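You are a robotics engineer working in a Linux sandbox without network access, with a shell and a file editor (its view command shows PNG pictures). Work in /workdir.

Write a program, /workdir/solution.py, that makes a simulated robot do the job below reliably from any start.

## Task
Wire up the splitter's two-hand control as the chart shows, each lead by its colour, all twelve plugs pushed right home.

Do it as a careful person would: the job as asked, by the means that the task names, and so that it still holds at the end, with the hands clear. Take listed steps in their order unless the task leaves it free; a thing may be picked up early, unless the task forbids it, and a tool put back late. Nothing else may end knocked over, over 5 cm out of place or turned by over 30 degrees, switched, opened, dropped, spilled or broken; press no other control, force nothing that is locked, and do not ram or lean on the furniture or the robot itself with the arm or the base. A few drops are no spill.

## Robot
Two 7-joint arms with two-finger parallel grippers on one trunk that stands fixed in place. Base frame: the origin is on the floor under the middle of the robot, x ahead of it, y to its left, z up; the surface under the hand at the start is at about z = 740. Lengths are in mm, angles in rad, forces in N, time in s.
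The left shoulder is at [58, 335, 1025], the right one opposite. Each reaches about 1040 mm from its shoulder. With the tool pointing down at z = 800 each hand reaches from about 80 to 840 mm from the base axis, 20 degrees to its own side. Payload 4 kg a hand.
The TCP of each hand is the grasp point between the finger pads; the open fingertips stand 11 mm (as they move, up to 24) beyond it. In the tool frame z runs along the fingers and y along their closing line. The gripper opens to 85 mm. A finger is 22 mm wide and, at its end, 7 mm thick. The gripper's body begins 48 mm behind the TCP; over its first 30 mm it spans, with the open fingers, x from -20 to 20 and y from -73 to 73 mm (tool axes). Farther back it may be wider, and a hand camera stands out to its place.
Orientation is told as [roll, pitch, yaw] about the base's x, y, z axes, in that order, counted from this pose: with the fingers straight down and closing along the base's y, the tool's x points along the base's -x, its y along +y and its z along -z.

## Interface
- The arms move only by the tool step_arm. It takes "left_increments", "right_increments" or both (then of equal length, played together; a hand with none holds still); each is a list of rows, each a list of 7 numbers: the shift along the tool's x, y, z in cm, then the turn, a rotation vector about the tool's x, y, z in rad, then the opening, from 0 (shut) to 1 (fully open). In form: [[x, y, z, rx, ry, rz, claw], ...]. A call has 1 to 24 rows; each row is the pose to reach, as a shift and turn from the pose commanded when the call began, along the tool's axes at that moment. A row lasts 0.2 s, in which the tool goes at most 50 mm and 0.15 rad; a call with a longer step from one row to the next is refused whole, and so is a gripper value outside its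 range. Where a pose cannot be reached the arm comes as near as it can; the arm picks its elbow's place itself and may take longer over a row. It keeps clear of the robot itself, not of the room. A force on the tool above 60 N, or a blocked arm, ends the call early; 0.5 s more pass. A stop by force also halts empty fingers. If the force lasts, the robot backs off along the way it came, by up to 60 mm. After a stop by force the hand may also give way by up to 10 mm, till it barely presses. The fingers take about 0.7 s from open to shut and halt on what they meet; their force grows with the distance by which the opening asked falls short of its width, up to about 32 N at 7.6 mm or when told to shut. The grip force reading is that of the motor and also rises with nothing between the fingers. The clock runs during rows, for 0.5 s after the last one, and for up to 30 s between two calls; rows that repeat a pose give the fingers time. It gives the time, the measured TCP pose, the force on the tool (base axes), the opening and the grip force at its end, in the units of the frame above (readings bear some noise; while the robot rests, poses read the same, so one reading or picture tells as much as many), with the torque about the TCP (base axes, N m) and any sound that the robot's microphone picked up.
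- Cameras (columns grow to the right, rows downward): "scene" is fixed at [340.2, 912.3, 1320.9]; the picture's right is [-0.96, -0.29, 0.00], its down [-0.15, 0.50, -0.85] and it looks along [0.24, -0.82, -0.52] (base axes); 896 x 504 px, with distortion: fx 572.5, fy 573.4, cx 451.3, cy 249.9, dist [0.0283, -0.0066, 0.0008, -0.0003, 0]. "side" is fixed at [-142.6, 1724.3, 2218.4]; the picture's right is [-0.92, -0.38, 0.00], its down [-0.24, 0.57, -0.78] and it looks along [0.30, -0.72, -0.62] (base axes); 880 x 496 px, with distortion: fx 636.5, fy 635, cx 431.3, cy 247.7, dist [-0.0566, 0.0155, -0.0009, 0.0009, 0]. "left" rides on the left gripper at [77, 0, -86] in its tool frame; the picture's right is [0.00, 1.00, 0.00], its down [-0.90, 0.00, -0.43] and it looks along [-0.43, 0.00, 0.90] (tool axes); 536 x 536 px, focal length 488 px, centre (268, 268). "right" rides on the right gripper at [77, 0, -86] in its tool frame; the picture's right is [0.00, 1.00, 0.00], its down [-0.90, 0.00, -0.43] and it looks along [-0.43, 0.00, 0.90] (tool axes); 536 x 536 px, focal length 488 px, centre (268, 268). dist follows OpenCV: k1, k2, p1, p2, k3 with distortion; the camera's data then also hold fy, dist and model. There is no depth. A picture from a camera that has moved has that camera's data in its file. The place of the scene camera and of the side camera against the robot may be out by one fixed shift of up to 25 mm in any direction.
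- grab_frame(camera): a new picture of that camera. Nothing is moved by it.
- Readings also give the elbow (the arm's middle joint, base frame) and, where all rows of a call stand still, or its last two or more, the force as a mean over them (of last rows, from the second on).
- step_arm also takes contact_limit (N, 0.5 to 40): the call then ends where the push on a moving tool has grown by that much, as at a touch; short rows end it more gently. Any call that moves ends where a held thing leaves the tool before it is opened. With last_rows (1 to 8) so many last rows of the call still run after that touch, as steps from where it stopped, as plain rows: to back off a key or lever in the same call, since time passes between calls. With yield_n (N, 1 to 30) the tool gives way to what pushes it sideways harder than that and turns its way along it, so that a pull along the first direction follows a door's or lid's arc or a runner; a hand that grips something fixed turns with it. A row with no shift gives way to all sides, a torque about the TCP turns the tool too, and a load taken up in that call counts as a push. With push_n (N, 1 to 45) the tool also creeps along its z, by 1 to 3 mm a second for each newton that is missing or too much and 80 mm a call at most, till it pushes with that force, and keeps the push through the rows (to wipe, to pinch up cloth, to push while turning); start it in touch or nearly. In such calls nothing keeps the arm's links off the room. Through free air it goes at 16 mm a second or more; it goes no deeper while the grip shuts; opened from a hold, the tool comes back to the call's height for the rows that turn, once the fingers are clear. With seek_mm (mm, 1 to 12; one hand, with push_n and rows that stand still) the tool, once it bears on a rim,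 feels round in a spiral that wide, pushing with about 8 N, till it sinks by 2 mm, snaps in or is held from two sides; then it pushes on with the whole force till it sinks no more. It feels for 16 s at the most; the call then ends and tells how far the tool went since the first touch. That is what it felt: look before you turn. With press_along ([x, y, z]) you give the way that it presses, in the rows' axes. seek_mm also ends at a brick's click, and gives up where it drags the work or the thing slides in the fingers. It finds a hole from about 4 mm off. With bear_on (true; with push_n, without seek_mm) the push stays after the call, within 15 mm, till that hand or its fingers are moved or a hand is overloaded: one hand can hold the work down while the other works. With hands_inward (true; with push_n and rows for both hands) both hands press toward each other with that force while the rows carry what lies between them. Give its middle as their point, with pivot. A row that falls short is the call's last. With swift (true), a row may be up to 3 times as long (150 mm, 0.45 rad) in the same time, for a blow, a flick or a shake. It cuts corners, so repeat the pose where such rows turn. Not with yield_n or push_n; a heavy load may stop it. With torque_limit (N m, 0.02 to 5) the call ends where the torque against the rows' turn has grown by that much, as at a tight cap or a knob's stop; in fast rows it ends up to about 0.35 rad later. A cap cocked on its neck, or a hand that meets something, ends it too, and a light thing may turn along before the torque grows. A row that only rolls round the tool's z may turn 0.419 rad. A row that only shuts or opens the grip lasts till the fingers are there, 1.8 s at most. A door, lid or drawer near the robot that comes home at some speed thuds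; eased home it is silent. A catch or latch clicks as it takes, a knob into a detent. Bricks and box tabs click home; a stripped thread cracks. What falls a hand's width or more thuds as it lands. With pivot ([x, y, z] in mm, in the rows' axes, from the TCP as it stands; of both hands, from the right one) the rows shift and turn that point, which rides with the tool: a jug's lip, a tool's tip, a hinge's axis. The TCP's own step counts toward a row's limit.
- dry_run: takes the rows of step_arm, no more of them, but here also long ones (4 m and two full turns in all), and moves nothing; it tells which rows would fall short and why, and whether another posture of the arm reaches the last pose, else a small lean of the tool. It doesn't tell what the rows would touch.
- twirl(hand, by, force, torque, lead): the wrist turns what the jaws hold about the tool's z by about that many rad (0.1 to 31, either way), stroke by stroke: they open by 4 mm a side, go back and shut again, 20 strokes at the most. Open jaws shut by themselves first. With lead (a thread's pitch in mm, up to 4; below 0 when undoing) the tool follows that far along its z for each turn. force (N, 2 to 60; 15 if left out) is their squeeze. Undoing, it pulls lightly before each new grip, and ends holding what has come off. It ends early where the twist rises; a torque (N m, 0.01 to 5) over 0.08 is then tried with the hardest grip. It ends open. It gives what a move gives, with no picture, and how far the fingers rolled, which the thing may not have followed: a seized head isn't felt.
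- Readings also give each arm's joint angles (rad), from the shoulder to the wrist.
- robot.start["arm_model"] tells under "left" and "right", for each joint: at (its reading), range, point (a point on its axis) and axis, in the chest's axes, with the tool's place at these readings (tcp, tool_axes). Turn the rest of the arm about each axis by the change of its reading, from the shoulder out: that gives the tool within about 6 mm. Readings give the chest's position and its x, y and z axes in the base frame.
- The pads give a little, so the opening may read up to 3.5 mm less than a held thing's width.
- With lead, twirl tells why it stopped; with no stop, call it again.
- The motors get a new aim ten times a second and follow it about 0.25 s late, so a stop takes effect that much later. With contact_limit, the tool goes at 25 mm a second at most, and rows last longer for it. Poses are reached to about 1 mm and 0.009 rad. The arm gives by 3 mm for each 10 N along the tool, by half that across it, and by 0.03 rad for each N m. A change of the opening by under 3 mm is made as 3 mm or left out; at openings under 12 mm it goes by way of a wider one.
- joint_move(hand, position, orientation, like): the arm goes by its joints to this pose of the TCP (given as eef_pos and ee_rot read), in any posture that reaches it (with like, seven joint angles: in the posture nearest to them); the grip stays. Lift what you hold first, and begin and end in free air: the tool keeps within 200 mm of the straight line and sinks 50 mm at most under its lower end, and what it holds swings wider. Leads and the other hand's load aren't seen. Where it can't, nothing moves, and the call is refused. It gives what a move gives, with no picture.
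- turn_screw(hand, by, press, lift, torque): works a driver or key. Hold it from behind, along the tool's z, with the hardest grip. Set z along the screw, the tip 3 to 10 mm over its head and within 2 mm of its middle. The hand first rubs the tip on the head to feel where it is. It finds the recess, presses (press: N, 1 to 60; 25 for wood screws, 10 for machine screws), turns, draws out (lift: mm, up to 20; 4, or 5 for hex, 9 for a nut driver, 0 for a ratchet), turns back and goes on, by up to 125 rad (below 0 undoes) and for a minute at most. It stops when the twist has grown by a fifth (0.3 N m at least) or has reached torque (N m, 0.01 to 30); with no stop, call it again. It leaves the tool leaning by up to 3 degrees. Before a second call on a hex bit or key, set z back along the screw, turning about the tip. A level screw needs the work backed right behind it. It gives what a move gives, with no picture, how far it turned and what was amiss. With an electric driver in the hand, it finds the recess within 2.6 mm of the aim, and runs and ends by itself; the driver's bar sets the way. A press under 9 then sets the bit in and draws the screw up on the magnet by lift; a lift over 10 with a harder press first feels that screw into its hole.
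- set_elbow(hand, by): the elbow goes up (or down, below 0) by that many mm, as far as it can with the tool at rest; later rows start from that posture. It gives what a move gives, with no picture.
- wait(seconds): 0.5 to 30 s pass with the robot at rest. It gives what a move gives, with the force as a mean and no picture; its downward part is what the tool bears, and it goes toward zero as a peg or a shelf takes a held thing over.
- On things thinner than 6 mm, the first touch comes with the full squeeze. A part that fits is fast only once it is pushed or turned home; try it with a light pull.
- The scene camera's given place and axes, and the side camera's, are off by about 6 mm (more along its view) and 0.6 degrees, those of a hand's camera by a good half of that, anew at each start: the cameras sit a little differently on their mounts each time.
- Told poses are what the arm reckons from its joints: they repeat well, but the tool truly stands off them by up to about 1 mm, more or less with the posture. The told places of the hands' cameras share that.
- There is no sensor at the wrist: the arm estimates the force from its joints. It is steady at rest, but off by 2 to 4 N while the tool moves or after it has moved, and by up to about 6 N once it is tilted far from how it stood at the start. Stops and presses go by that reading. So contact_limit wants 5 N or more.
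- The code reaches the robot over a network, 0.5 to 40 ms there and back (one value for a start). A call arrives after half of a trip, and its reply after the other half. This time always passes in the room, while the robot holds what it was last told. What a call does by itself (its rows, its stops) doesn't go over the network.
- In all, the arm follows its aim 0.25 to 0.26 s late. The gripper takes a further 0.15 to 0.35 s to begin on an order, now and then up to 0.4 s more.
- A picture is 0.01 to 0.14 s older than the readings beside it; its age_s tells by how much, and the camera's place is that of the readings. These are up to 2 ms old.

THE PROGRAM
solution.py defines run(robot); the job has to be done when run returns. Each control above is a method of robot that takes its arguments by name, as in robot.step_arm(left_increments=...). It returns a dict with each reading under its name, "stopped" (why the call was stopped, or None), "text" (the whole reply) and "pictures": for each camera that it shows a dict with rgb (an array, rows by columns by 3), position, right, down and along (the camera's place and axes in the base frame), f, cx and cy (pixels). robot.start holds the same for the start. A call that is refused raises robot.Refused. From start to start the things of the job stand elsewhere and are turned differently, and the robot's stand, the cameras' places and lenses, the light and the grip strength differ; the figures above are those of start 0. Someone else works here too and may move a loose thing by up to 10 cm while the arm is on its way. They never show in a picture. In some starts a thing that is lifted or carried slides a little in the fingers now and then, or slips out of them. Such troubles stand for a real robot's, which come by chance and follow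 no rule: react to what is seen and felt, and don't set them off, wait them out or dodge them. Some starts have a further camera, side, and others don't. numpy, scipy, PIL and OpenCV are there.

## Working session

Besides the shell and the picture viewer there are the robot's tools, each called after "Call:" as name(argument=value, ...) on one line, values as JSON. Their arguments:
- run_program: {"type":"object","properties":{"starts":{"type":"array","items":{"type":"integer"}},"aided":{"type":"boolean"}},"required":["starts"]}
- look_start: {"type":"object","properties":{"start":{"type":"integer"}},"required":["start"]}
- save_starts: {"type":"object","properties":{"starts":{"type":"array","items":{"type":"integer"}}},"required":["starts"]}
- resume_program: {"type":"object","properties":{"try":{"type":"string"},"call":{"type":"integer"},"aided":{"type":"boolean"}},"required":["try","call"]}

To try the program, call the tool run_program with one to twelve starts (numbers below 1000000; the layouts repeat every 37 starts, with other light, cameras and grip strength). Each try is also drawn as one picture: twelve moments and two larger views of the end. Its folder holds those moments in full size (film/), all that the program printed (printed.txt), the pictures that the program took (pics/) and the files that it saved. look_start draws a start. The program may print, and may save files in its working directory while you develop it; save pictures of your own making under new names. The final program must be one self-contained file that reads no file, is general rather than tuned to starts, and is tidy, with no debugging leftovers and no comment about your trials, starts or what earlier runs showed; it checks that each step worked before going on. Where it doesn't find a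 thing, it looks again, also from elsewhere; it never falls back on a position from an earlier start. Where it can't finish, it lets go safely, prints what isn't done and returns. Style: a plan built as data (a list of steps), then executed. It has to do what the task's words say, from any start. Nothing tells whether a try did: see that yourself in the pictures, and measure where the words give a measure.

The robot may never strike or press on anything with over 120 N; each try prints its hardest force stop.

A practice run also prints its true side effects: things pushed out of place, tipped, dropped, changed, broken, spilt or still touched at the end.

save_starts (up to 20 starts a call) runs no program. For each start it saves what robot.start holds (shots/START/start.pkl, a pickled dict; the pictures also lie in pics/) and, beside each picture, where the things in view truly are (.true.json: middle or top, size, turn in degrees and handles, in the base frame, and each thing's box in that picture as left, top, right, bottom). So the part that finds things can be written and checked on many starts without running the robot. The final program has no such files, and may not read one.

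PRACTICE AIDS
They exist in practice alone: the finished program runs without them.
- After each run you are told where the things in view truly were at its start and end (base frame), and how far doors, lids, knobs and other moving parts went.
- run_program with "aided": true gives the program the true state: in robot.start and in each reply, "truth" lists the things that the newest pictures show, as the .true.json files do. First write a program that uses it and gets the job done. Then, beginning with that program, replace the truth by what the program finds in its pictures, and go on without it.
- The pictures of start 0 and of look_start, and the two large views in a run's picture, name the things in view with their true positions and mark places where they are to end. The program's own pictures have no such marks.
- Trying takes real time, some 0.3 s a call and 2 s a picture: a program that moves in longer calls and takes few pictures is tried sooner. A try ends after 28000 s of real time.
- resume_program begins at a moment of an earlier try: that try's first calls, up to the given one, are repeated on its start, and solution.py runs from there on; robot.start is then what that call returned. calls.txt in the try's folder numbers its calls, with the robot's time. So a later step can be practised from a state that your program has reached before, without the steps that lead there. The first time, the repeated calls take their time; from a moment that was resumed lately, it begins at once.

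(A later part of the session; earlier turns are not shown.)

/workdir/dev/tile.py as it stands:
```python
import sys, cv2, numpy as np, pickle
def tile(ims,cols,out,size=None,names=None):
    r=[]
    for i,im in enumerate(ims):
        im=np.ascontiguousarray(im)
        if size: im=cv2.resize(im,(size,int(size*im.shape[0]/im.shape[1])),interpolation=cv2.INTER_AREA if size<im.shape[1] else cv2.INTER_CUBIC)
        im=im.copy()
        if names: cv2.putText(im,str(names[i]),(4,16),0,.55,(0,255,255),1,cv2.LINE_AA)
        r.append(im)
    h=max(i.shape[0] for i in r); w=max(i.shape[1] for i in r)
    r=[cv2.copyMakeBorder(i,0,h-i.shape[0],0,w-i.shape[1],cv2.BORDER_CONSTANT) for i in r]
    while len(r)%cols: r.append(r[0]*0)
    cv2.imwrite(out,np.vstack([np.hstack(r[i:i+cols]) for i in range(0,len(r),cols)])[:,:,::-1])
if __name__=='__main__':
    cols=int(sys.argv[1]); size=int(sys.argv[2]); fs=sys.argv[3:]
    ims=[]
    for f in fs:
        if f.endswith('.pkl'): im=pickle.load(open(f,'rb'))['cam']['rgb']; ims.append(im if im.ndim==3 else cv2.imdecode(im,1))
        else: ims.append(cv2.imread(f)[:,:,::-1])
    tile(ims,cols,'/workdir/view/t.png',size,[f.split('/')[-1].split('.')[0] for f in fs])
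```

Call:
run_program(starts=[5994,5997,6000,6003,6006,6009,6012,6015,6018,6020,6024,6027])

```text
start 5994: the program ran to its end; ended at 1137 s after 619 calls; force stops 0; side effects: none; picture: runs/061_start5994/film.png
truly, at the start (base frame, mm): green lead middle [605.0, 405.0, 743.0]; green plug middle [478.0, 420.0, 747.0], turned -89.0 degrees; green plug middle [479.0, 386.0, 747.0], turned -89.0 degrees; yellow lead middle [621.0, -466.0, 743.0]; yellow plug middle [514.0, -397.0, 747.0], turned -116.0 degrees; yellow plug middle [499.0, -427.0, 747.0], turned -116.0 degrees; white lead middle [740.0, 292.0, 743.0]; white plug middle [630.0, 337.0, 747.0], turned -123.0 degrees; white plug middle [612.0, 308.0, 747.0], turned -123.0 degrees; red lead middle [602.0, -226.0, 743.0]; red plug middle [476.0, -212.0, 747.0], turned -89.0 degrees; red plug middle [476.0, -246.0, 747.0], turned -89.0 degrees; orange lead middle [725.0, 529.0, 743.0]; orange plug middle [604.0, 487.0, 747.0], turned -64.0 degrees; orange plug middle [620.0, 457.0, 747.0], turned -64.0 degrees; blue lead middle [706.0, -290.0, 743.0]
truly, at the end (base frame, mm): green lead middle [658.0, 165.0, 811.0]; green plug middle [582.0, 89.0, 796.0], turned 174.0 degrees; green plug middle [699.0, 155.0, 812.0], turned -23.0 degrees; yellow lead middle [685.0, 215.0, 812.0]; yellow plug middle [582.0, 245.0, 796.0], turned -156.0 degrees; yellow plug middle [699.0, 113.0, 812.0], turned 11.0 degrees; white lead middle [634.0, -22.0, 816.0]; white plug middle [699.0, 71.0, 812.0], turned 134.0 degrees; white plug middle [582.0, -67.0, 796.0], turned 93.0 degrees; red lead middle [693.0, 141.0, 820.0]; red plug middle [582.0, 167.0, 796.0], turned -159.0 degrees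; red plug middle [699.0, 29.0, 812.0], turned -16.0 degrees; orange lead middle [685.0, -113.0, 805.0]; orange plug middle [699.0, -13.0, 812.0], turned -178.0 degrees; orange plug middle [582.0, -145.0, 796.0], turned -21.0 degrees; blue lead middle [610.0, -51.0, 818.0]
plug_in: stopped in row 6 (left hand): the held thing left the tool; the commanded pose is now the measured one.

start 5997: the program ran to its end; ended at 1165 s after 660 calls; force stops 0; side effects: none; picture: runs/061_start5997/film.png
truly, at the start (base frame, mm): green lead middle [559.0, 343.0, 744.0]; green plug middle [437.0, 364.0, 747.0], turned -89.0 degrees; green plug middle [428.0, 331.0, 747.0], turned -92.0 degrees; yellow lead middle [623.0, -478.0, 743.0]; yellow plug middle [510.0, -419.0, 747.0], turned -110.0 degrees; yellow plug middle [498.0, -450.0, 747.0], turned -110.0 degrees; white lead middle [519.0, 274.0, 743.0]; white plug middle [396.0, 233.0, 747.0], turned -57.0 degrees; white plug middle [415.0, 205.0, 747.0], turned -57.0 degrees; red lead middle [496.0, -271.0, 744.0]; red plug middle [397.0, -190.0, 747.0], turned -116.0 degrees; red plug middle [382.0, -220.0, 747.0], turned -116.0 degrees; orange lead middle [557.0, 392.0, 744.0]; orange plug middle [437.0, 438.0, 747.0], turned -104.0 degrees; orange plug middle [432.0, 404.0, 747.0], turned -102.0 degrees; blue lead middle [549.0, -408.0, 743.0]
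truly, at the end (base frame, mm): green lead middle [608.0, 113.0, 804.0]; green plug middle [532.0, 39.0, 796.0], turned -161.0 degrees; green plug middle [649.0, 105.0, 812.0], turned -23.0 degrees; yellow lead middle [639.0, 166.0, 817.0]; yellow plug middle [532.0, 195.0, 796.0], turned -158.0 degrees; yellow plug middle [649.0, 63.0, 812.0], turned -7.0 degrees; white lead middle [634.0, -93.0, 805.0]; white plug middle [649.0, 20.0, 812.0], turned 177.0 degrees; white plug middle [532.0, -117.0, 796.0], turned -38.0 degrees; red lead middle [643.0, 79.0, 821.0]; red plug middle [532.0, 117.0, 796.0], turned -120.0 degrees; red plug middle [649.0, -21.0, 812.0], turned -62.0 degrees; orange lead middle [637.0, -162.0, 805.0]; orange plug middle [649.0, -63.0, 812.0], turned -162.0 degrees; orange plug middle [532.0, -195.0, 796.0], turned -24.0 degrees; blue lead middle [583.0, -39.0, 813.0]
plug_in: its plug did not go into MOTOR.

start 6000: the program ran to its end; ended at 1100 s after 610 calls; force stops 0; side effects: none; picture: runs/061_start6000/film.png
truly, at the start (base frame, mm): green lead middle [707.0, 400.0, 743.0]; green plug middle [581.0, 423.0, 747.0], turned -93.0 degrees; green plug middle [580.0, 389.0, 747.0], turned -93.0 degrees; yellow lead middle [700.0, -360.0, 743.0]; yellow plug middle [585.0, -416.0, 747.0], turned -56.0 degrees; yellow plug middle [604.0, -445.0, 747.0], turned -56.0 degrees; white lead middle [682.0, 355.0, 744.0]; white plug middle [588.0, 351.0, 747.0], turned -105.0 degrees; white plug middle [579.0, 318.0, 747.0], turned -105.0 degrees; red lead middle [698.0, -212.0, 743.0]; red plug middle [570.0, -222.0, 747.0], turned -70.0 degrees; red plug middle [581.0, -254.0, 747.0], turned -70.0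 degrees; orange lead middle [600.0, 461.0, 743.0]; orange plug middle [486.0, 513.0, 747.0], turned -113.0 degrees; orange plug middle [473.0, 481.0, 747.0], turned -113.0 degrees; blue lead middle [558.0, -267.0, 743.0]
truly, at the end (base frame, mm): green lead middle [608.0, 145.0, 813.0]; green plug middle [699.0, 155.0, 812.0], turned -1.0 degrees; green plug middle [582.0, 89.0, 796.0], turned -76.0 degrees; yellow lead middle [632.0, 188.0, 809.0]; yellow plug middle [699.0, 113.0, 812.0], turned -99.0 degrees; yellow plug middle [582.0, 245.0, 796.0], turned -164.0 degrees; white lead middle [682.0, -13.0, 843.0]; white plug middle [582.0, -67.0, 796.0], turned 116.0 degrees; white plug middle [699.0, 70.0, 812.0], turned -114.0 degrees; red lead middle [655.0, 74.0, 879.0]; red plug middle [700.0, 29.0, 812.0], turned -135.0 degrees; red plug middle [582.0, 167.0, 796.0], turned -160.0 degrees; orange lead middle [695.0, -110.0, 809.0]; orange plug middle [699.0, -13.0, 812.0], turned -147.0 degrees; orange plug middle [582.0, -145.0, 796.0], turned -39.0 degrees; blue lead middle [655.0, -73.0, 818.0]

start 6003: the program ran to its end; ended at 1097 s after 620 calls; force stops 0; side effects: none; picture: runs/061_start6003/film.png
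truly, at the start (base frame, mm): green lead middle [579.0, 302.0, 744.0]; green plug middle [452.0, 316.0, 747.0], turned -90.0 degrees; green plug middle [454.0, 289.0, 747.0], turned -92.0 degrees; yellow lead middle [610.0, -492.0, 745.0]; yellow plug middle [480.0, -494.0, 747.0], turned -84.0 degrees; yellow plug middle [491.0, -539.0, 748.0], turned -73.0 degrees; white lead middle [543.0, 246.0, 744.0]; white plug middle [422.0, 210.0, 747.0], turned -68.0 degrees; white plug middle [431.0, 183.0, 747.0], turned -62.0 degrees; red lead middle [646.0, -299.0, 744.0]; red plug middle [517.0, -298.0, 747.0], turned -61.0 degrees; red plug middle [534.0, -326.0, 747.0], turned -61.0 degrees; orange lead middle [638.0, 376.0, 743.0]; orange plug middle [528.0, 440.0, 747.0], turned -113.0 degrees; orange plug middle [515.0, 409.0, 747.0], turned -113.0 degrees; blue lead middle [527.0, -464.0, 743.0]
truly, at the end (base frame, mm): green lead middle [554.0, 46.0, 811.0]; green plug middle [532.0, -11.0, 796.0], turned 80.0 degrees; green plug middle [649.0, 55.0, 812.0], turned 178.0 degrees; yellow lead middle [581.0, 88.0, 808.0]; yellow plug middle [649.0, 13.0, 812.0], turned -104.0 degrees; yellow plug middle [532.0, 145.0, 796.0], turned -176.0 degrees; white lead middle [642.0, -142.0, 819.0]; white plug middle [649.0, -30.0, 812.0], turned -175.0 degrees; white plug middle [532.0, -167.0, 796.0], turned -25.0 degrees; red lead middle [580.0, 10.0, 821.0]; red plug middle [532.0, 67.0, 796.0], turned 76.0 degrees; red plug middle [649.0, -70.0, 812.0], turned 68.0 degrees; orange lead middle [630.0, -213.0, 806.0]; orange plug middle [649.0, -113.0, 812.0], turned 159.0 degrees; orange plug middle [532.0, -245.0, 796.0], turned -23.0 degrees; blue lead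 middle [610.0, -164.0, 813.0]

start 6006: the program ran to its end; ended at 1079 s after 594 calls; force stops 0; side effects: none; picture: runs/061_start6006/film.png
truly, at the start (base frame, mm): green lead middle [576.0, 351.0, 743.0]; green plug middle [450.0, 368.0, 747.0], turned -90.0 degrees; green plug middle [450.0, 334.0, 747.0], turned -90.0 degrees; yellow lead middle [687.0, -453.0, 743.0]; yellow plug middle [561.0, -475.0, 747.0], turned -73.0 degrees; yellow plug middle [571.0, -507.0, 747.0], turned -73.0 degrees; white lead middle [503.0, 266.0, 743.0]; white plug middle [377.0, 279.0, 747.0], turned -92.0 degrees; white plug middle [376.0, 245.0, 747.0], turned -92.0 degrees; red lead middle [661.0, -320.0, 743.0]; red plug middle [557.0, -247.0, 747.0], turned -117.0 degrees; red plug middle [541.0, -277.0, 747.0], turned -117.0 degrees; orange lead middle [639.0, 520.0, 743.0]; orange plug middle [515.0, 493.0, 747.0], turned -70.0 degrees; orange plug middle [526.0, 461.0, 747.0], turned -70.0 degrees; blue lead middle [515.0, -244.0, 761.0]
truly, at the end (base frame, mm): green lead middle [555.0, 90.0, 811.0]; green plug middle [649.0, 105.0, 812.0], turned -1.0 degrees; green plug middle [532.0, 39.0, 796.0], turned -79.0 degrees; yellow lead middle [634.0, 164.0, 805.0]; yellow plug middle [532.0, 195.0, 796.0], turned -155.0 degrees; yellow plug middle [649.0, 63.0, 812.0], turned 14.0 degrees; white lead middle [648.0, -85.0, 822.0]; white plug middle [649.0, 21.0, 812.0], turned -149.0 degrees; white plug middle [532.0, -117.0, 796.0], turned -30.0 degrees; red lead middle [635.0, 90.0, 814.0]; red plug middle [532.0, 117.0, 796.0], turned -156.0 degrees; red plug middle [649.0, -21.0, 812.0], turned 12.0 degrees; orange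 lead middle [640.0, -166.0, 818.0]; orange plug middle [649.0, -63.0, 812.0], turned -164.0 degrees; orange plug middle [532.0, -195.0, 796.0], turned -22.0 degrees; blue lead middle [620.0, -111.0, 815.0]

start 6009: the program ran to its end; ended at 1121 s after 621 calls; force stops 0; side effects: none; picture: runs/061_start6009/film.png
truly, at the start (base frame, mm): green lead middle [738.0, 308.0, 743.0]; green plug middle [613.0, 332.0, 747.0], turned -93.0 degrees; green plug middle [611.0, 298.0, 747.0], turned -93.0 degrees; yellow lead middle [617.0, -587.0, 743.0]; yellow plug middle [521.0, -502.0, 747.0], turned -124.0 degrees; yellow plug middle [502.0, -531.0, 747.0], turned -124.0 degrees; white lead middle [736.0, 202.0, 743.0]; white plug middle [618.0, 241.0, 747.0], turned -107.0 degrees; white plug middle [608.0, 208.0, 747.0], turned -107.0 degrees; red lead middle [458.0, -334.0, 745.0]; red plug middle [458.0, -224.0, 747.0], turned -62.0 degrees; red plug middle [355.0, -312.0, 714.0], turned -42.0 degrees; orange lead middle [658.0, 403.0, 743.0]; orange plug middle [535.0, 434.0, 747.0], turned -97.0 degrees; orange plug middle [531.0, 401.0, 747.0], turned -97.0 degrees; blue lead middle [578.0, -378.0, 743.0]
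truly, at the end (base frame, mm): green lead middle [661.0, 63.0, 804.0]; green plug middle [582.0, -11.0, 796.0], turned -160.0 degrees; green plug middle [699.0, 55.0, 812.0], turned -24.0 degrees; yellow lead middle [618.0, 80.0, 830.0]; yellow plug middle [699.0, 13.0, 812.0], turned -104.0 degrees; yellow plug middle [582.0, 145.0, 796.0], turned -178.0 degrees; white lead middle [698.0, -131.0, 822.0]; white plug middle [699.0, -29.0, 812.0], turned -138.0 degrees; white plug middle [582.0, -167.0, 796.0], turned -46.0 degrees; red lead middle [686.0, -14.0, 835.0]; red plug middle [699.0, -71.0, 812.0], turned -45.0 degrees; red plug middle [582.0, 67.0, 796.0], turned -4.0 degrees; orange lead middle [688.0, -212.0, 807.0]; orange plug middle [699.0, -113.0, 812.0], turned -165.0 degrees; orange plug middle [582.0, -245.0, 796.0], turned -21.0 degrees; blue lead middle [662.0, -160.0, 808.0]

start 6012: the program ran to its end; ended at 1615 s after 850 calls; force stops 0; side effects: none; picture: runs/061_start6012/film.png
truly, at the start (base frame, mm): green lead middle [655.0, 367.0, 744.0]; green plug middle [529.0, 361.0, 747.0], turned -83.0 degrees; green plug middle [532.0, 341.0, 747.0], turned -84.0 degrees; yellow lead middle [648.0, -560.0, 743.0]; yellow plug middle [555.0, -473.0, 747.0], turned -126.0 degrees; yellow plug middle [536.0, -501.0, 747.0], turned -126.0 degrees; white lead middle [523.0, 252.0, 744.0]; white plug middle [400.0, 260.0, 747.0], turned -95.0 degrees; white plug middle [397.0, 226.0, 747.0], turned -95.0 degrees; red lead middle [505.0, -259.0, 743.0]; red plug middle [384.0, -218.0, 747.0], turned -82.0 degrees; red plug middle [389.0, -252.0, 747.0], turned -82.0 degrees; orange lead middle [589.0, 404.0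, 743.0]; orange plug middle [463.0, 426.0, 747.0], turned -93.0 degrees; orange plug middle [462.0, 392.0, 747.0], turned -93.0 degrees; blue lead middle [693.0, -334.0, 743.0]
truly, at the end (base frame, mm): green lead middle [570.0, 121.0, 816.0]; green plug middle [649.0, 105.0, 812.0], turned -84.0 degrees; green plug middle [532.0, 39.0, 796.0], turned -92.0 degrees; yellow lead middle [569.0, 133.0, 829.0]; yellow plug middle [649.0, 63.0, 812.0], turned -98.0 degrees; yellow plug middle [532.0, 195.0, 796.0], turned -178.0 degrees; white lead middle [554.0, -31.0, 810.0]; white plug middle [532.0, -117.0, 796.0], turned 117.0 degrees; white plug middle [649.0, 20.0, 812.0], turned -136.0 degrees; red lead middle [624.0, 81.0, 837.0]; red plug middle [532.0, 117.0, 796.0], turned -14.0 degrees; red plug middle [649.0, -21.0, 812.0], turned -89.0 degrees; orange lead middle [640.0, -166.0, 819.0]; orange plug middle [649.0, -63.0, 812.0], turned -164.0 degrees; orange plug middle [532.0, -195.0, 796.0], turned -21.0 degrees; blue lead middle [617.0, -100.0, 802.0]
plug_in: its plug did not go into A.
plug_in: its plug did not go into A.

start 6015: the program ran to its end; ended at 1537 s after 804 calls; force stops 1, the hardest at 60 N; side effects: none; picture: runs/061_start6015/film.png
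truly, at the start (base frame, mm): green lead middle [657.0, 356.0, 743.0]; green plug middle [530.0, 374.0, 747.0], turned -91.0 degrees; green plug middle [530.0, 340.0, 747.0], turned -91.0 degrees; yellow lead middle [629.0, -521.0, 743.0]; yellow plug middle [510.0, -474.0, 747.0], turned -104.0 degrees; yellow plug middle [502.0, -507.0, 747.0], turned -104.0 degrees; white lead middle [462.0, 111.0, 781.0]; white plug middle [399.0, 214.0, 747.0], turned -123.0 degrees; white plug middle [381.0, 185.0, 747.0], turned -123.0 degrees; red lead middle [440.0, -89.0, 761.0]; red plug middle [408.0, -180.0, 747.0], turned -55.0 degrees; red plug middle [391.0, -206.0, 747.0], turned -65.0 degrees; orange lead middle [519.0, 289.0, 743.0]; orange plug middle [407.0, 351.0, 747.0], turned -112.0 degrees; orange plug middle [395.0, 319.0, 747.0], turned -112.0 degrees; blue lead middle [519.0, -389.0, 743.0]
truly, at the end (base frame, mm): green lead middle [550.0, 88.0, 820.0]; green plug middle [649.0, 105.0, 812.0], turned -1.0 degrees; green plug middle [532.0, 39.0, 796.0], turned -75.0 degrees; yellow lead middle [634.0, 164.0, 805.0]; yellow plug middle [532.0, 195.0, 796.0], turned -156.0 degrees; yellow plug middle [649.0, 63.0, 812.0], turned 11.0 degrees; white lead middle [568.0, -17.0, 824.0]; white plug middle [649.0, 20.0, 812.0], turned 24.0 degrees; white plug middle [532.0, -117.0, 796.0], turned 161.0 degrees; red lead middle [572.0, 49.0, 826.0]; red plug middle [532.0, 117.0, 796.0], turned 66.0 degrees; red plug middle [649.0, -21.0, 812.0], turned -176.0 degrees; orange lead middle [636.0, -162.0, 805.0]; orange plug middle [649.0, -63.0, 812.0], turned -163.0 degrees; orange plug middle [532.0, -195.0, 796.0], turned -22.0 degrees; blue lead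 middle [579.0, -44.0, 830.0]
pick_up: something is in the way of the fingers.
take_hanging: no plug is seen hanging from it.
take_hanging: no plug is seen hanging from it.
take_hanging: no plug is seen hanging from it.
plug_in: its plug did not go into MOTOR.

start 6018: the program ran to its end; ended at 1050 s after 584 calls; force stops 0; side effects: none; picture: runs/061_start6018/film.png
truly, at the start (base frame, mm): green lead middle [648.0, 337.0, 743.0]; green plug middle [529.0, 381.0, 747.0], turned -102.0 degrees; green plug middle [522.0, 348.0, 747.0], turned -102.0 degrees; yellow lead middle [661.0, -398.0, 743.0]; yellow plug middle [536.0, -394.0, 747.0], turned -89.0 degrees; yellow plug middle [535.0, -428.0, 747.0], turned -82.0 degrees; white lead middle [680.0, 231.0, 744.0]; white plug middle [570.0, 281.0, 747.0], turned -122.0 degrees; white plug middle [552.0, 252.0, 747.0], turned -122.0 degrees; red lead middle [668.0, -307.0, 743.0]; red plug middle [550.0, -260.0, 747.0], turned -106.0 degrees; red plug middle [541.0, -291.0, 747.0], turned -102.0 degrees; orange lead middle [490.0, 375.0, 743.0]; orange plug middle [425.0, 328.0, 747.0], turned -106.0 degrees; orange plug middle [416.0, 295.0, 747.0], turned -106.0 degrees; blue lead middle [491.0, -226.0, 765.0]
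truly, at the end (base frame, mm): green lead middle [608.0, 117.0, 810.0]; green plug middle [532.0, 39.0, 796.0], turned -163.0 degrees; green plug middle [649.0, 105.0, 812.0], turned -22.0 degrees; yellow lead middle [639.0, 163.0, 808.0]; yellow plug middle [532.0, 195.0, 796.0], turned -155.0 degrees; yellow plug middle [649.0, 63.0, 812.0], turned -12.0 degrees; white lead middle [582.0, -66.0, 807.0]; white plug middle [649.0, 21.0, 812.0], turned 146.0 degrees; white plug middle [532.0, -117.0, 796.0], turned 93.0 degrees; red lead middle [643.0, 91.0, 819.0]; red plug middle [532.0, 117.0, 796.0], turned -155.0 degrees; red plug middle [649.0, -21.0, 812.0], turned -17.0 degrees; orange lead middle [658.0, -149.0, 831.0]; orange plug middle [649.0, -63.0, 812.0], turned -95.0 degrees; orange plug middle [532.0, -195.0, 796.0], turned 175.0 degrees; blue lead middle [633.0, -24.0, 836.0]

start 6020: the program ran to its end; ended at 1165 s after 644 calls; force stops 0; side effects: none; picture: runs/061_start6020/film.png
truly, at the start (base frame, mm): green lead middle [617.0, 366.0, 743.0]; green plug middle [491.0, 362.0, 747.0], turned -78.0 degrees; green plug middle [493.0, 335.0, 747.0], turned -79.0 degrees; yellow lead middle [571.0, -453.0, 743.0]; yellow plug middle [448.0, -420.0, 747.0], turned -98.0 degrees; yellow plug middle [444.0, -454.0, 747.0], turned -98.0 degrees; white lead middle [689.0, 330.0, 744.0]; white plug middle [571.0, 281.0, 747.0], turned -63.0 degrees; white plug middle [587.0, 257.0, 747.0], turned -62.0 degrees; red lead middle [721.0, -298.0, 744.0]; red plug middle [603.0, -248.0, 747.0], turned -107.0 degrees; red plug middle [599.0, -268.0, 747.0], turned -107.0 degrees; orange lead middle [601.0, 413.0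, 748.0]; orange plug middle [484.0, 458.0, 748.0], turned 67.0 degrees; orange plug middle [477.0, 436.0, 747.0], turned 80.0 degrees; blue lead middle [746.0, -308.0, 746.0]
truly, at the end (base frame, mm): green lead middle [656.0, 121.0, 813.0]; green plug middle [582.0, 39.0, 796.0], turned -161.0 degrees; green plug middle [699.0, 105.0, 812.0], turned -21.0 degrees; yellow lead middle [688.0, 161.0, 805.0]; yellow plug middle [582.0, 195.0, 796.0], turned -159.0 degrees; yellow plug middle [699.0, 63.0, 812.0], turned -10.0 degrees; white lead middle [692.0, -91.0, 820.0]; white plug middle [699.0, 20.0, 812.0], turned -176.0 degrees; white plug middle [582.0, -117.0, 796.0], turned -23.0 degrees; red lead middle [682.0, 91.0, 808.0]; red plug middle [582.0, 117.0, 796.0], turned -162.0 degrees; red plug middle [699.0, -20.0, 812.0], turned 47.0 degrees; orange lead middle [681.0, -158.0, 808.0]; orange plug middle [582.0, -195.0, 796.0], turned -155.0 degrees; orange plug middle [699.0, -63.0, 812.0], turned -14.0 degrees; blue lead middle [610.0, -90.0, 810.0]
let_hang: stopped in row 4 (right hand): the held thing left the tool; the commanded pose is now the measured one.
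take_hanging: stopped in row 10 (right hand): the held thing left the tool; the commanded pose is now the measured one.
pick_up: something is in the way of the fingers.

start 6024: the program ran to its end; ended at 1095 s after 606 calls; force stops 0; side effects: none; picture: runs/061_start6024/film.png
truly, at the start (base frame, mm): green lead middle [661.0, 304.0, 746.0]; green plug middle [541.0, 350.0, 747.0], turned -107.0 degrees; green plug middle [534.0, 309.0, 747.0], turned -96.0 degrees; yellow lead middle [685.0, -524.0, 743.0]; yellow plug middle [568.0, -474.0, 747.0], turned -106.0 degrees; yellow plug middle [559.0, -506.0, 747.0], turned -106.0 degrees; white lead middle [705.0, 286.0, 743.0]; white plug middle [578.0, 287.0, 747.0], turned -83.0 degrees; white plug middle [582.0, 254.0, 747.0], turned -83.0 degrees; red lead middle [514.0, -259.0, 750.0]; red plug middle [440.0, -185.0, 747.0], turned -60.0 degrees; red plug middle [457.0, -214.0, 747.0], turned -60.0 degrees; orange lead middle [591.0, 393.0, 743.0]; orange plug middle [502.0, 483.0, 747.0], turned -124.0 degrees; orange plug middle [480.0, 455.0, 747.0], turned -130.0 degrees; blue lead middle [659.0, -303.0, 743.0]
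truly, at the end (base frame, mm): green lead middle [659.0, 108.0, 804.0]; green plug middle [582.0, 39.0, 796.0], turned 170.0 degrees; green plug middle [699.0, 105.0, 812.0], turned -23.0 degrees; yellow lead middle [612.0, 129.0, 829.0]; yellow plug middle [699.0, 63.0, 812.0], turned -91.0 degrees; yellow plug middle [582.0, 195.0, 796.0], turned -178.0 degrees; white lead middle [693.0, -90.0, 820.0]; white plug middle [699.0, 21.0, 812.0], turned -165.0 degrees; white plug middle [582.0, -117.0, 796.0], turned -24.0 degrees; red lead middle [705.0, 59.0, 818.0]; red plug middle [582.0, 117.0, 796.0], turned -2.0 degrees; red plug middle [699.0, -21.0, 812.0], turned -62.0 degrees; orange lead middle [610.0, -133.0, 830.0]; orange plug middle [582.0, -195.0, 796.0], turned 1.0 degrees; orange plug middle [699.0, -63.0, 812.0], turned -92.0 degrees; blue lead middle [659.0, -113.0, 814.0]

start 6027: the program ran to its end; ended at 1085 s after 594 calls; force stops 0; side effects: none; picture: runs/061_start6027/film.png
truly, at the start (base frame, mm): green lead middle [705.0, 387.0, 743.0]; green plug middle [580.0, 412.0, 747.0], turned -93.0 degrees; green plug middle [578.0, 378.0, 747.0], turned -93.0 degrees; yellow lead middle [679.0, -439.0, 744.0]; yellow plug middle [556.0, -441.0, 748.0], turned -81.0 degrees; yellow plug middle [550.0, -458.0, 747.0], turned -85.0 degrees; white lead middle [585.0, 342.0, 743.0]; white plug middle [456.0, 325.0, 747.0], turned -60.0 degrees; white plug middle [473.0, 295.0, 747.0], turned -60.0 degrees; red lead middle [733.0, -262.0, 743.0]; red plug middle [623.0, -198.0, 747.0], turned -112.0 degrees; red plug middle [610.0, -229.0, 747.0], turned -112.0 degrees; orange lead middle [569.0, 438.0, 743.0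]; orange plug middle [458.0, 482.0, 747.0], turned -120.0 degrees; orange plug middle [441.0, 452.0, 747.0], turned -120.0 degrees; blue lead middle [596.0, -378.0, 743.0]
truly, at the end (base frame, mm): green lead middle [604.0, 138.0, 811.0]; green plug middle [699.0, 155.0, 812.0], turned -1.0 degrees; green plug middle [582.0, 89.0, 796.0], turned -89.0 degrees; yellow lead middle [687.0, 213.0, 806.0]; yellow plug middle [582.0, 245.0, 796.0], turned 177.0 degrees; yellow plug middle [699.0, 113.0, 812.0], turned -18.0 degrees; white lead middle [643.0, 1.0, 809.0]; white plug middle [699.0, 70.0, 812.0], turned 14.0 degrees; white plug middle [582.0, -67.0, 796.0], turned -52.0 degrees; red lead middle [692.0, 141.0, 818.0]; red plug middle [582.0, 167.0, 796.0], turned -159.0 degrees; red plug middle [699.0, 29.0, 812.0], turned -13.0 degrees; orange lead middle [694.0, -101.0, 809.0]; orange plug middle [699.0, -13.0, 812.0], turned -142.0 degrees; orange plug middle [582.0, -145.0, 796.0], turned -21.0 degrees; blue lead middle [665.0, -56.0, 803.0]
```

```bash
cd /workdir; python dev/chk.py runs/061_* 2>&1 | tail -30; cat dev/chk.py; grep -n -i "stop\|force" runs/061_start6015/calls.txt | head; ls runs/061_start6015
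```

```text
061_start5994  F end 0.25(2.1) close 0.75(2.0); MOTOR end 0.00(1.8) close 0.25(1.9); | 619 1137.4 s joint_move
061_start5997  F end 0.00(1.9) close -0.50(2.0); MOTOR end -0.25(1.6) close 0.25(1.8); | 660 1165.0 s joint_move
061_start6000  F end 0.50(2.0) close 0.25(2.0); MOTOR end 0.75(1.8) close 0.50(1.9); | 610 1099.9 s joint_move
061_start6003  F end -0.25(2.0) close 0.50(2.0); MOTOR end 0.00(1.8) close 0.00(1.9); | 620 1096.7 s joint_move
061_start6006  F end 0.25(2.0) close -0.50(2.0); MOTOR end 0.00(1.8) close 0.00(1.8); | 594 1079.1 s joint_move
061_start6009  F end 1.25(2.0) close 1.00(1.9); MOTOR end -0.50(1.8) close -0.75(1.9); | 621 1120.9 s joint_move
061_start6012  F end 0.25(2.0) close 0.00(2.0); MOTOR end -0.50(1.7) close 2.00(1.6); | 850 1614.8 s joint_move
061_start6015  F end 1.75(1.8) close 0.75(2.0); MOTOR end 3.25(1.4) close 2.25(1.4); | 804 1536.6 s joint_move
061_start6018  F end 1.00(2.0) close 0.00(1.8); MOTOR end 0.50(1.8) close 0.50(1.8); | 584 1050.0 s joint_move
061_start6020  F end 0.50(2.0) close 0.25(1.8); MOTOR end 1.00(1.8) close 0.25(1.8); | 644 1165.0 s joint_move
061_start6024  F end 0.50(2.0) close 0.00(2.0); MOTOR end 0.50(1.8) close 0.75(1.8); | 606 1095.2 s joint_move
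061_start6027  F end 0.00(2.0) close 0.00(1.9); MOTOR end 0.25(1.8) close 0.25(1.8); | 594 1084.7 s joint_move
"""chk.py RUNDIRS : heights of the blue plugs and crops of them from a run's own pictures (final builds)"""
import lib
from lib import *
from multiprocessing import Pool
from PIL import Image
lib.find_fingers=lambda own:(np.zeros((0,3)),np.zeros((0,2)))
def load(f,m=np.zeros(6)):
    c=json.load(open(f)); c['rgb']=np.asarray(Image.open(f[:-5]+'.png').convert('RGB')); h='left' if 'left' in f.split('/')[-1] else 'right'
    return View(h,None,c,m)
def one(run):
    fs=sorted((f for f in glob.glob(run+'/pics/*.json') if f.endswith(('left.json','right.json'))),key=lambda f:int(f.split('/')[-1].split('_')[0]))
    fs=[f for f in fs if int(f.split('/')[-1].split('_')[0])>0]
    V=[load(f) for f in fs[:6]]; r=fit_board(V,find_board(V[:2]))
    if r is None: return run,'no board',[]
    b,M=r; txt='';ims=[]
    E=[load(f) for f in fs[-6:]]
    for v in E: v.place(M[v.hand])
    for s in('F','MOTOR'):
        m=b.socket(s); (fit,h),i=max((sight_standing(v,'blue',m),i) for i,v in enumerate(E)); txt+=f' {s} end {h:.2f}({fit:.1f})'
        near=[f for f in fs[8:-6] if np.linalg.norm(np.array(json.load(open(f))['position'])-m)<215]
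        L=[load(f) for f in near]
        for v in L: v.place(M[v.hand])
        C=[(sight_standing(v,'blue',m),k) for k,v in enumerate(L)]
        views=[E[i]]
        if C:
            (f2,h2),k=max(C); txt+=f' close {h2:.2f}({f2:.1f});'
        for v in views:
            u=v.project(m+12*UP); w=int(62*v.f/np.linalg.norm(m-v.position)); ims.append(cv2.resize(cv2.getRectSubPix(u8(v),(w,w),tuple(map(float,u))),(150,150),interpolation=cv2.INTER_CUBIC))
    calls=open(run+'/calls.txt').read().strip().split('\n')[-1]
    return run,txt+' | '+calls,ims
if __name__=='__main__':
    with Pool(6) as p: R=p.map(one,sys.argv[1:])
    ims=[];nm=[]
    for run,t,im in R: print(run[5:],t); ims+=im; nm+=[run[-4:]+' '+s for s in('F','MOT')][:len(im)]
    tile(ims,8,'view/t.png',None,nm)
calls.txt
film
film.png
pics
printed.txt
solution.py
```

View /workdir/runs/061_start6015/film.png

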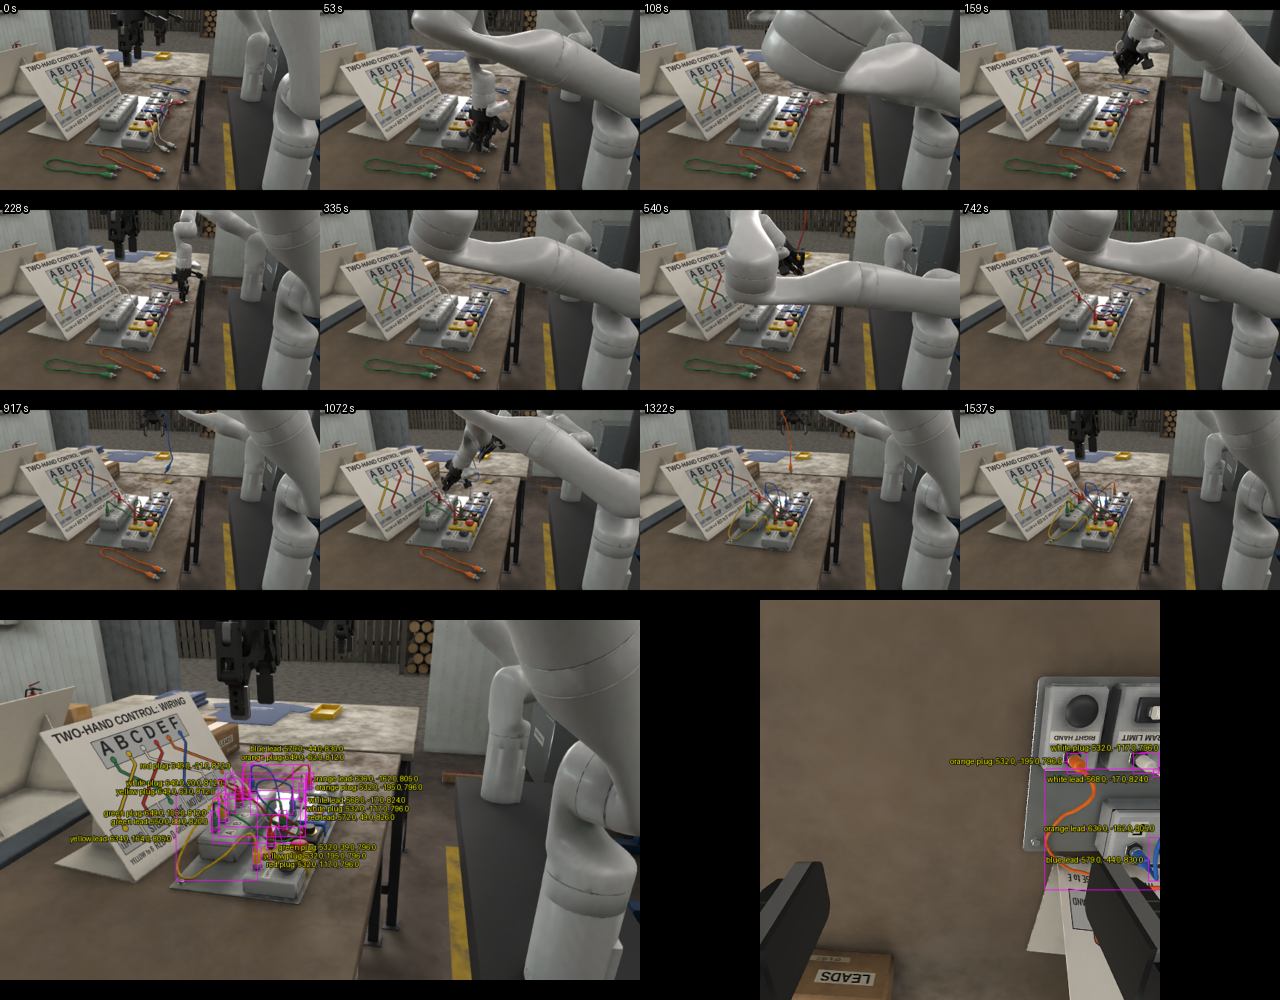

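View /workdir/view/t.png

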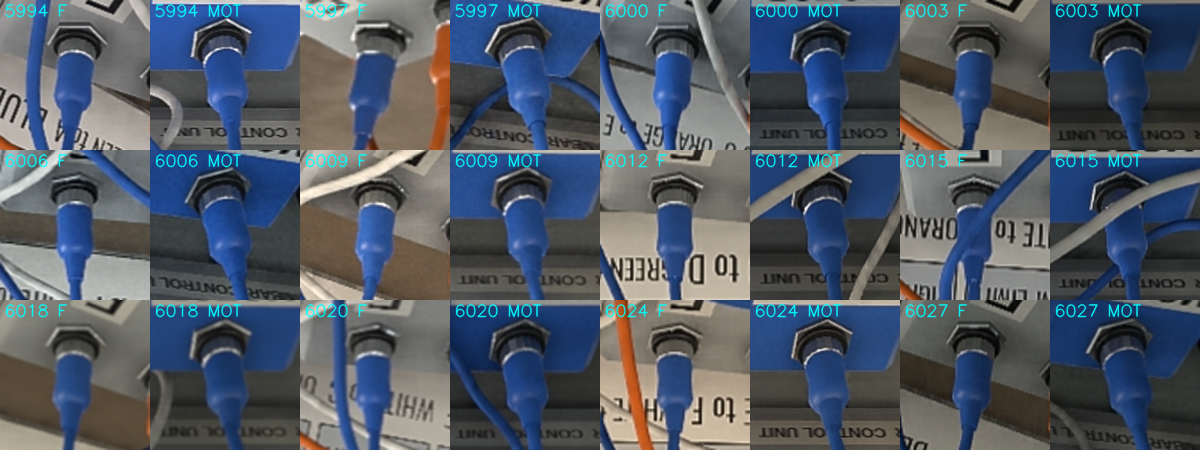

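```bash
cd /workdir; cat dev/near.py dev/cp.py; awk '$2>870 && $2<1230' runs/061_start6015/calls.txt | awk '{printf "%s:%s:%s ", $1,$2,substr($4,1,4)} END{print ""}'
```

```text
"""near.py RUN:SOCKET ... : crops of all close pictures of a socket (final builds)"""
from chk import *
ims=[];nm=[]
for arg in sys.argv[1:]:
    run,s=arg.split(':'); run='runs/'+run
    g=[int(l.split()[0]) for l in open(run+'/calls.txt') if 'grab' in l]
    fs=sorted((f for f in glob.glob(run+'/pics/*.json') if not f.split('/')[-1].startswith('000')),key=lambda f:int(f.split('/')[-1].split('_')[0]))
    V=[load(f) for f in fs[:6]]; b,M=fit_board(V,find_board(V[:2])); m=b.socket(s)
    for k,(n,f) in enumerate(zip(g,fs)):
        c=json.load(open(f)); d=m-np.array(c['position'])
        if k>8 and (np.linalg.norm(d)<215 and unit(d)@c['along']>0.95 or k>=len(fs)-6):
            v=load(f); v.place(M[v.hand])
            if not v.sees(m,20): continue
            u=v.project(m+12*UP); w=int(80*v.f/np.linalg.norm(d)); ims.append(cv2.resize(cv2.getRectSubPix(u8(v),(w,w),tuple(map(float,u))),(200,200),interpolation=cv2.INTER_CUBIC)); nm.append(f'{run[-4:]} {s} {n}')
tile(ims,7,'view/t.png',None,nm)
"""cp.py RUN FROM TO [cols size]: tile the pictures of these calls"""
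import sys,glob,cv2
sys.path.insert(0,'/workdir/dev')
from tile import tile
run='runs/'+sys.argv[1]; g=[int(l.split()[0]) for l in open(run+'/calls.txt') if 'grab' in l]
fs=sorted((f for f in glob.glob(run+'/pics/*.png') if not f.split('/')[-1].startswith('000')),key=lambda f:int(f.split('/')[-1].split('_')[0]))
assert len(g)==len(fs),(len(g),len(fs))
want=lambda n:any(int(r.split('-')[0])<=n<=int(r.split('-')[-1]) for r in sys.argv[2].split(','))
S=[(n,f) for n,f in zip(g,fs) if want(n)]
cols,size=(int(sys.argv[3]),int(sys.argv[4])) if len(sys.argv)>3 else (4,400)
tile([cv2.imread(f)[...,::-1] for n,f in S],cols,'view/t.png',size,[f'{n} {f.split("/")[-1][:-4]}' for n,f in S]); print([n for n,f in S])
431:871.8:wait 432:871.8:grab 433:873.6:step 434:873.6:grab 435:875.4:step 436:875.4:grab 437:878.3:dry_ 438:880.3:step 439:880.3:grab 440:882.3:step 441:883.8:step 442:884.9:step 443:886.9:step 444:888.5:set_ 445:890.5:step 446:892.0:step 447:894.7:step 448:896.5:step 449:898.4:join 450:904.0:wait 451:904.0:grab 452:906.7:wait 453:906.8:grab 454:910.6:wait 455:910.6:grab 456:913.4:wait 457:913.5:grab 458:917.3:wait 459:917.4:grab 460:920.1:wait 461:920.1:grab 462:924.0:wait 463:924.1:grab 464:925.8:step 465:925.9:grab 466:927.7:step 467:927.8:grab 468:932.4:set_ 469:932.5:dry_ 470:934.9:step 471:934.9:grab 472:936.8:step 473:938.4:step 474:940.5:step 475:942.2:step 476:945.2:step 477:945.2:grab 478:946.9:step 479:948.7:step 480:950.4:step 481:953.3:step 482:954.1:step 483:958.6:step 484:959.3:step 485:962.3:step 486:963.0:step 487:964.1:step 488:965.7:step 489:965.7:grab 490:971.1:step 491:972.6:step 492:974.6:step 493:977.3:step 494:977.4:grab 495:979.1:step 496:980.8:step 497:982.5:step 498:985.5:step 499:986.2:step 500:990.7:step 501:991.5:step 502:994.0:step 503:995.5:step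 504:997.1:wait 505:999.5:join 506:1000.2:join 507:1004.5:step 508:1007.6:step 509:1009.0:step 510:1011.9:step 511:1012.6:step 512:1016.3:step 513:1017.1:step 514:1019.6:step 515:1021.3:step 516:1024.0:step 517:1025.8:set_ 518:1027.7:step 519:1029.4:step 520:1031.4:step 521:1033.8:step 522:1035.8:join 523:1041.4:wait 524:1041.4:grab 525:1044.2:wait 526:1044.2:grab 527:1048.0:wait 528:1048.1:grab 529:1049.9:step 530:1049.9:grab 531:1051.6:step 532:1051.7:grab 533:1056.2:set_ 534:1056.2:dry_ 535:1059.1:step 536:1059.1:grab 537:1061.1:step 538:1062.8:step 539:1065.4:step 540:1067.1:step 541:1070.1:step 542:1070.1:grab 543:1071.8:step 544:1073.5:step 545:1075.3:step 546:1078.3:step 547:1079.0:step 548:1082.0:step 549:1082.7:step 550:1084.3:step 551:1085.8:step 552:1085.8:grab 553:1091.2:step 554:1092.8:step 555:1094.7:step 556:1097.4:step 557:1097.5:grab 558:1099.2:step 559:1100.9:step 560:1102.7:step 561:1105.6:step 562:1106.3:step 563:1109.3:step 564:1110.0:step 565:1111.6:step 566:1113.1:step 567:1113.2:grab 568:1118.5:step 569:1120.7:step 570:1122.4:step 571:1124.8:join 572:1126.8:join 573:1128.4:step 574:1128.5:grab 575:1128.5:grab 576:1132.2:step 577:1132.2:grab 578:1134.7:step 579:1134.7:grab 580:1138.5:step 581:1139.7:step 582:1144.4:step 583:1148.1:step 584:1152.9:join 585:1158.5:wait 586:1158.5:grab 587:1161.3:wait 588:1161.3:grab 589:1165.1:wait 590:1165.2:grab 591:1167.9:wait 592:1168.0:grab 593:1171.8:wait 594:1171.9:grab 595:1174.7:wait 596:1174.7:grab 597:1178.5:wait 598:1178.6:grab 599:1180.4:step 600:1180.4:grab 601:1182.2:step 602:1182.2:grab 603:1185.0:dry_ 604:1186.9:step 605:1186.9:grab 606:1188.9:step 607:1190.4:step 608:1191.5:step 609:1193.5:step 610:1195.0:set_ 611:1196.9:step 612:1198.4:step 613:1201.2:step 614:1202.9:step 615:1204.9:join 616:1210.4:wait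 617:1210.5:grab 618:1213.2:wait 619:1213.2:grab 620:1217.1:wait 621:1217.1:grab 622:1218.9:step 623:1218.9:grab 624:1220.8:step 625:1220.9:grab 626:1224.1:dry_ 627:1226.5:step 628:1226.5:grab 629:1228.5:step 
```

```bash
cd /workdir; python dev/near.py 061_start6015:MOTOR 061_start6012:MOTOR; cp view/t.png view/t1.png; awk '$2<760' runs/061_start6015/calls.txt | awk '{printf "%s:%s:%s ", $1,int($2),substr($4,1,4)} END{print ""}' | cut -c1-5200
```

```text
1:13:join 2:27:join 3:29:step 4:29:grab 5:29:grab 6:32:step 7:32:grab 8:32:grab 9:34:step 10:34:grab 11:34:grab 12:37:step 13:37:grab 14:37:grab 15:40:join 16:42:join 17:43:step 18:43:grab 19:43:grab 20:47:step 21:47:grab 22:49:step 23:49:grab 24:53:step 25:54:step 26:59:step 27:62:step 28:67:join 29:72:wait 30:72:grab 31:75:wait 32:75:grab 33:79:wait 34:79:grab 35:82:wait 36:82:grab 37:86:wait 38:86:grab 39:87:step 40:87:grab 41:89:step 42:89:grab 43:95:dry_ 44:98:step 45:98:grab 46:100:step 47:102:step 48:103:step 49:106:step 50:107:set_ 51:109:step 52:111:step 53:113:step 54:115:step 55:117:join 56:122:wait 57:123:grab 58:125:wait 59:125:grab 60:129:wait 61:129:grab 62:132:wait 63:132:grab 64:136:wait 65:136:grab 66:138:step 67:138:grab 68:139:step 69:139:grab 70:149:set_ 71:149:dry_ 72:151:step 73:151:grab 74:153:step 75:154:step 76:156:step 77:158:step 78:161:step 79:161:grab 80:162:step 81:164:step 82:166:step 83:169:step 84:170:step 85:172:step 86:173:step 87:175:step 88:176:step 89:176:grab 90:182:step 91:183:step 92:185:step 93:187:step 94:187:grab 95:189:step 96:191:step 97:193:step 98:195:step 99:196:step 100:199:step 101:200:step 102:201:step 103:203:step 104:203:grab 105:209:step 106:211:step 107:213:step 108:215:join 109:217:join 110:219:step 111:219:grab 112:219:grab 113:222:step 114:222:grab 115:224:step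 116:224:grab 117:228:step 118:229:wait 119:230:join 120:236:step 121:241:step 122:242:step 123:243:join 124:244:join 125:245:join 126:246:step 127:246:grab 128:246:grab 129:250:step 130:250:grab 131:252:step 132:252:grab 133:256:step 134:257:step 135:262:step 136:265:step 137:269:join 138:275:wait 139:275:grab 140:278:wait 141:278:grab 142:282:wait 143:282:grab 144:283:step 145:283:grab 146:285:step 147:285:grab 148:299:join 149:304:wait 150:304:grab 151:307:wait 152:307:grab 153:311:wait 154:311:grab 155:313:step 156:313:grab 157:315:step 158:315:grab 159:325:wait 160:328:join 161:330:step 162:335:join 163:340:wait 164:340:grab 165:343:wait 166:343:grab 167:347:wait 168:347:grab 169:349:step 170:349:grab 171:351:step 172:351:grab 173:364:join 174:370:wait 175:370:grab 176:373:wait 177:373:grab 178:377:wait 179:377:grab 180:379:step 181:379:grab 182:380:step 183:380:grab 184:390:wait 185:394:join 186:396:step 187:401:join 188:406:wait 189:406:grab 190:409:wait 191:409:grab 192:413:wait 193:413:grab 194:415:step 195:415:grab 196:416:step 197:416:grab 198:430:join 199:436:wait 200:436:grab 201:438:wait 202:438:grab 203:442:wait 204:442:grab 205:444:step 206:444:grab 207:446:step 208:446:grab 209:456:wait 210:460:join 211:462:step 212:467:step 213:470:step 214:471:step 215:472:join 216:477:step 217:482:step 218:485:join 219:485:join 220:486:join 221:488:step 222:488:grab 223:488:grab 224:491:step 225:491:grab 226:493:step 227:493:grab 228:498:step 229:499:step 230:503:step 231:507:step 232:511:join 233:517:wait 234:517:grab 235:520:wait 236:520:grab 237:524:wait 238:524:grab 239:526:wait 240:526:grab 241:528:step 242:528:grab 243:530:step 244:530:grab 245:533:dry_ 246:536:step 247:536:grab 248:538:step 249:539:step 250:541:step 251:543:step 252:544:set_ 253:547:step 254:549:step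 255:552:step 256:554:step 257:556:join 258:561:wait 259:561:grab 260:564:wait 261:564:grab 262:568:wait 263:568:grab 264:570:step 265:570:grab 266:572:step 267:572:grab 268:577:set_ 269:577:dry_ 270:580:step 271:580:grab 272:582:step 273:584:step 274:586:step 275:588:step 276:591:step 277:591:grab 278:592:step 279:594:step 280:596:step 281:598:step 282:599:step 283:602:step 284:603:step 285:606:step 286:607:step 287:608:step 288:610:step 289:610:grab 290:615:step 291:616:step 292:618:step 293:620:step 294:620:grab 295:622:step 296:624:step 297:626:step 298:628:step 299:629:step 300:632:step 301:633:step 302:634:step 303:636:step 304:636:grab 305:641:step 306:644:step 307:645:step 308:647:join 309:650:join 310:652:step 311:652:grab 312:652:grab 313:654:step 314:654:grab 315:656:step 316:656:grab 317:660:step 318:662:step 319:666:step 320:669:step 321:674:join 322:680:wait 323:680:grab 324:682:wait 325:682:grab 326:686:wait 327:686:grab 328:689:wait 329:689:grab 330:693:wait 331:693:grab 332:696:wait 333:696:grab 334:698:step 335:698:grab 336:700:step 337:700:grab 338:702:dry_ 339:704:step 340:704:grab 341:706:step 342:708:step 343:709:step 344:711:step 345:713:set_ 346:715:step 347:716:step 348:719:step 349:720:step 350:722:join 351:728:wait 352:728:grab 353:731:wait 354:731:grab 355:735:wait 356:735:grab 357:737:wait 358:737:grab 359:741:wait 360:741:grab 361:744:wait 362:744:grab 363:748:wait 364:748:grab 365:750:step 366:750:grab 367:752:step 368:752:grab 369:756:set_ 370:756:dry_ 371:758:step 372:758:grab 
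```

View /workdir/view/t1.png

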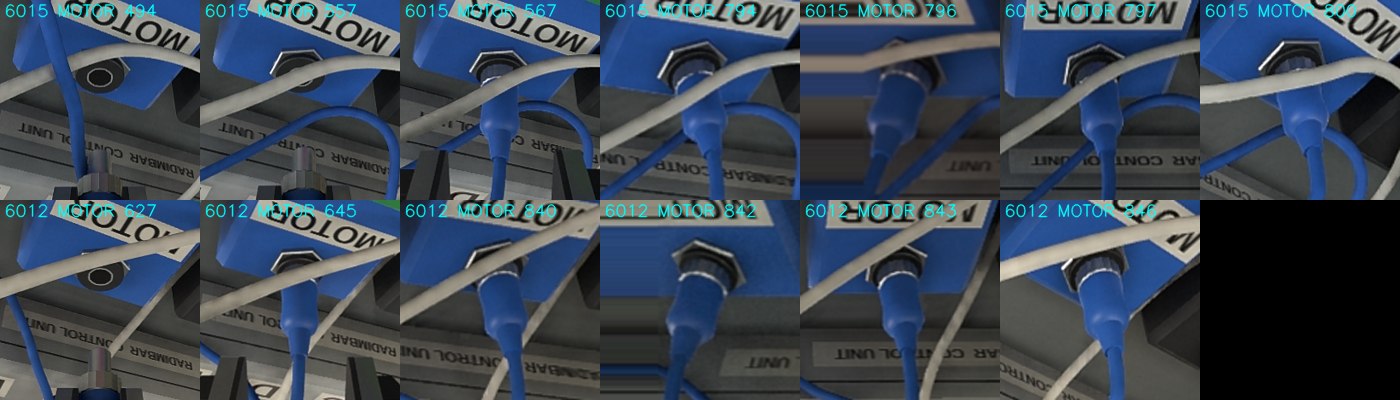

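```bash
cd /workdir; python dev/cp.py 061_start6015 112,114,116,128,130,132,143-147,154-158,225,227 4 380
```

```text
[112, 114, 116, 128, 130, 132, 143, 145, 147, 154, 156, 158, 225, 227]
```

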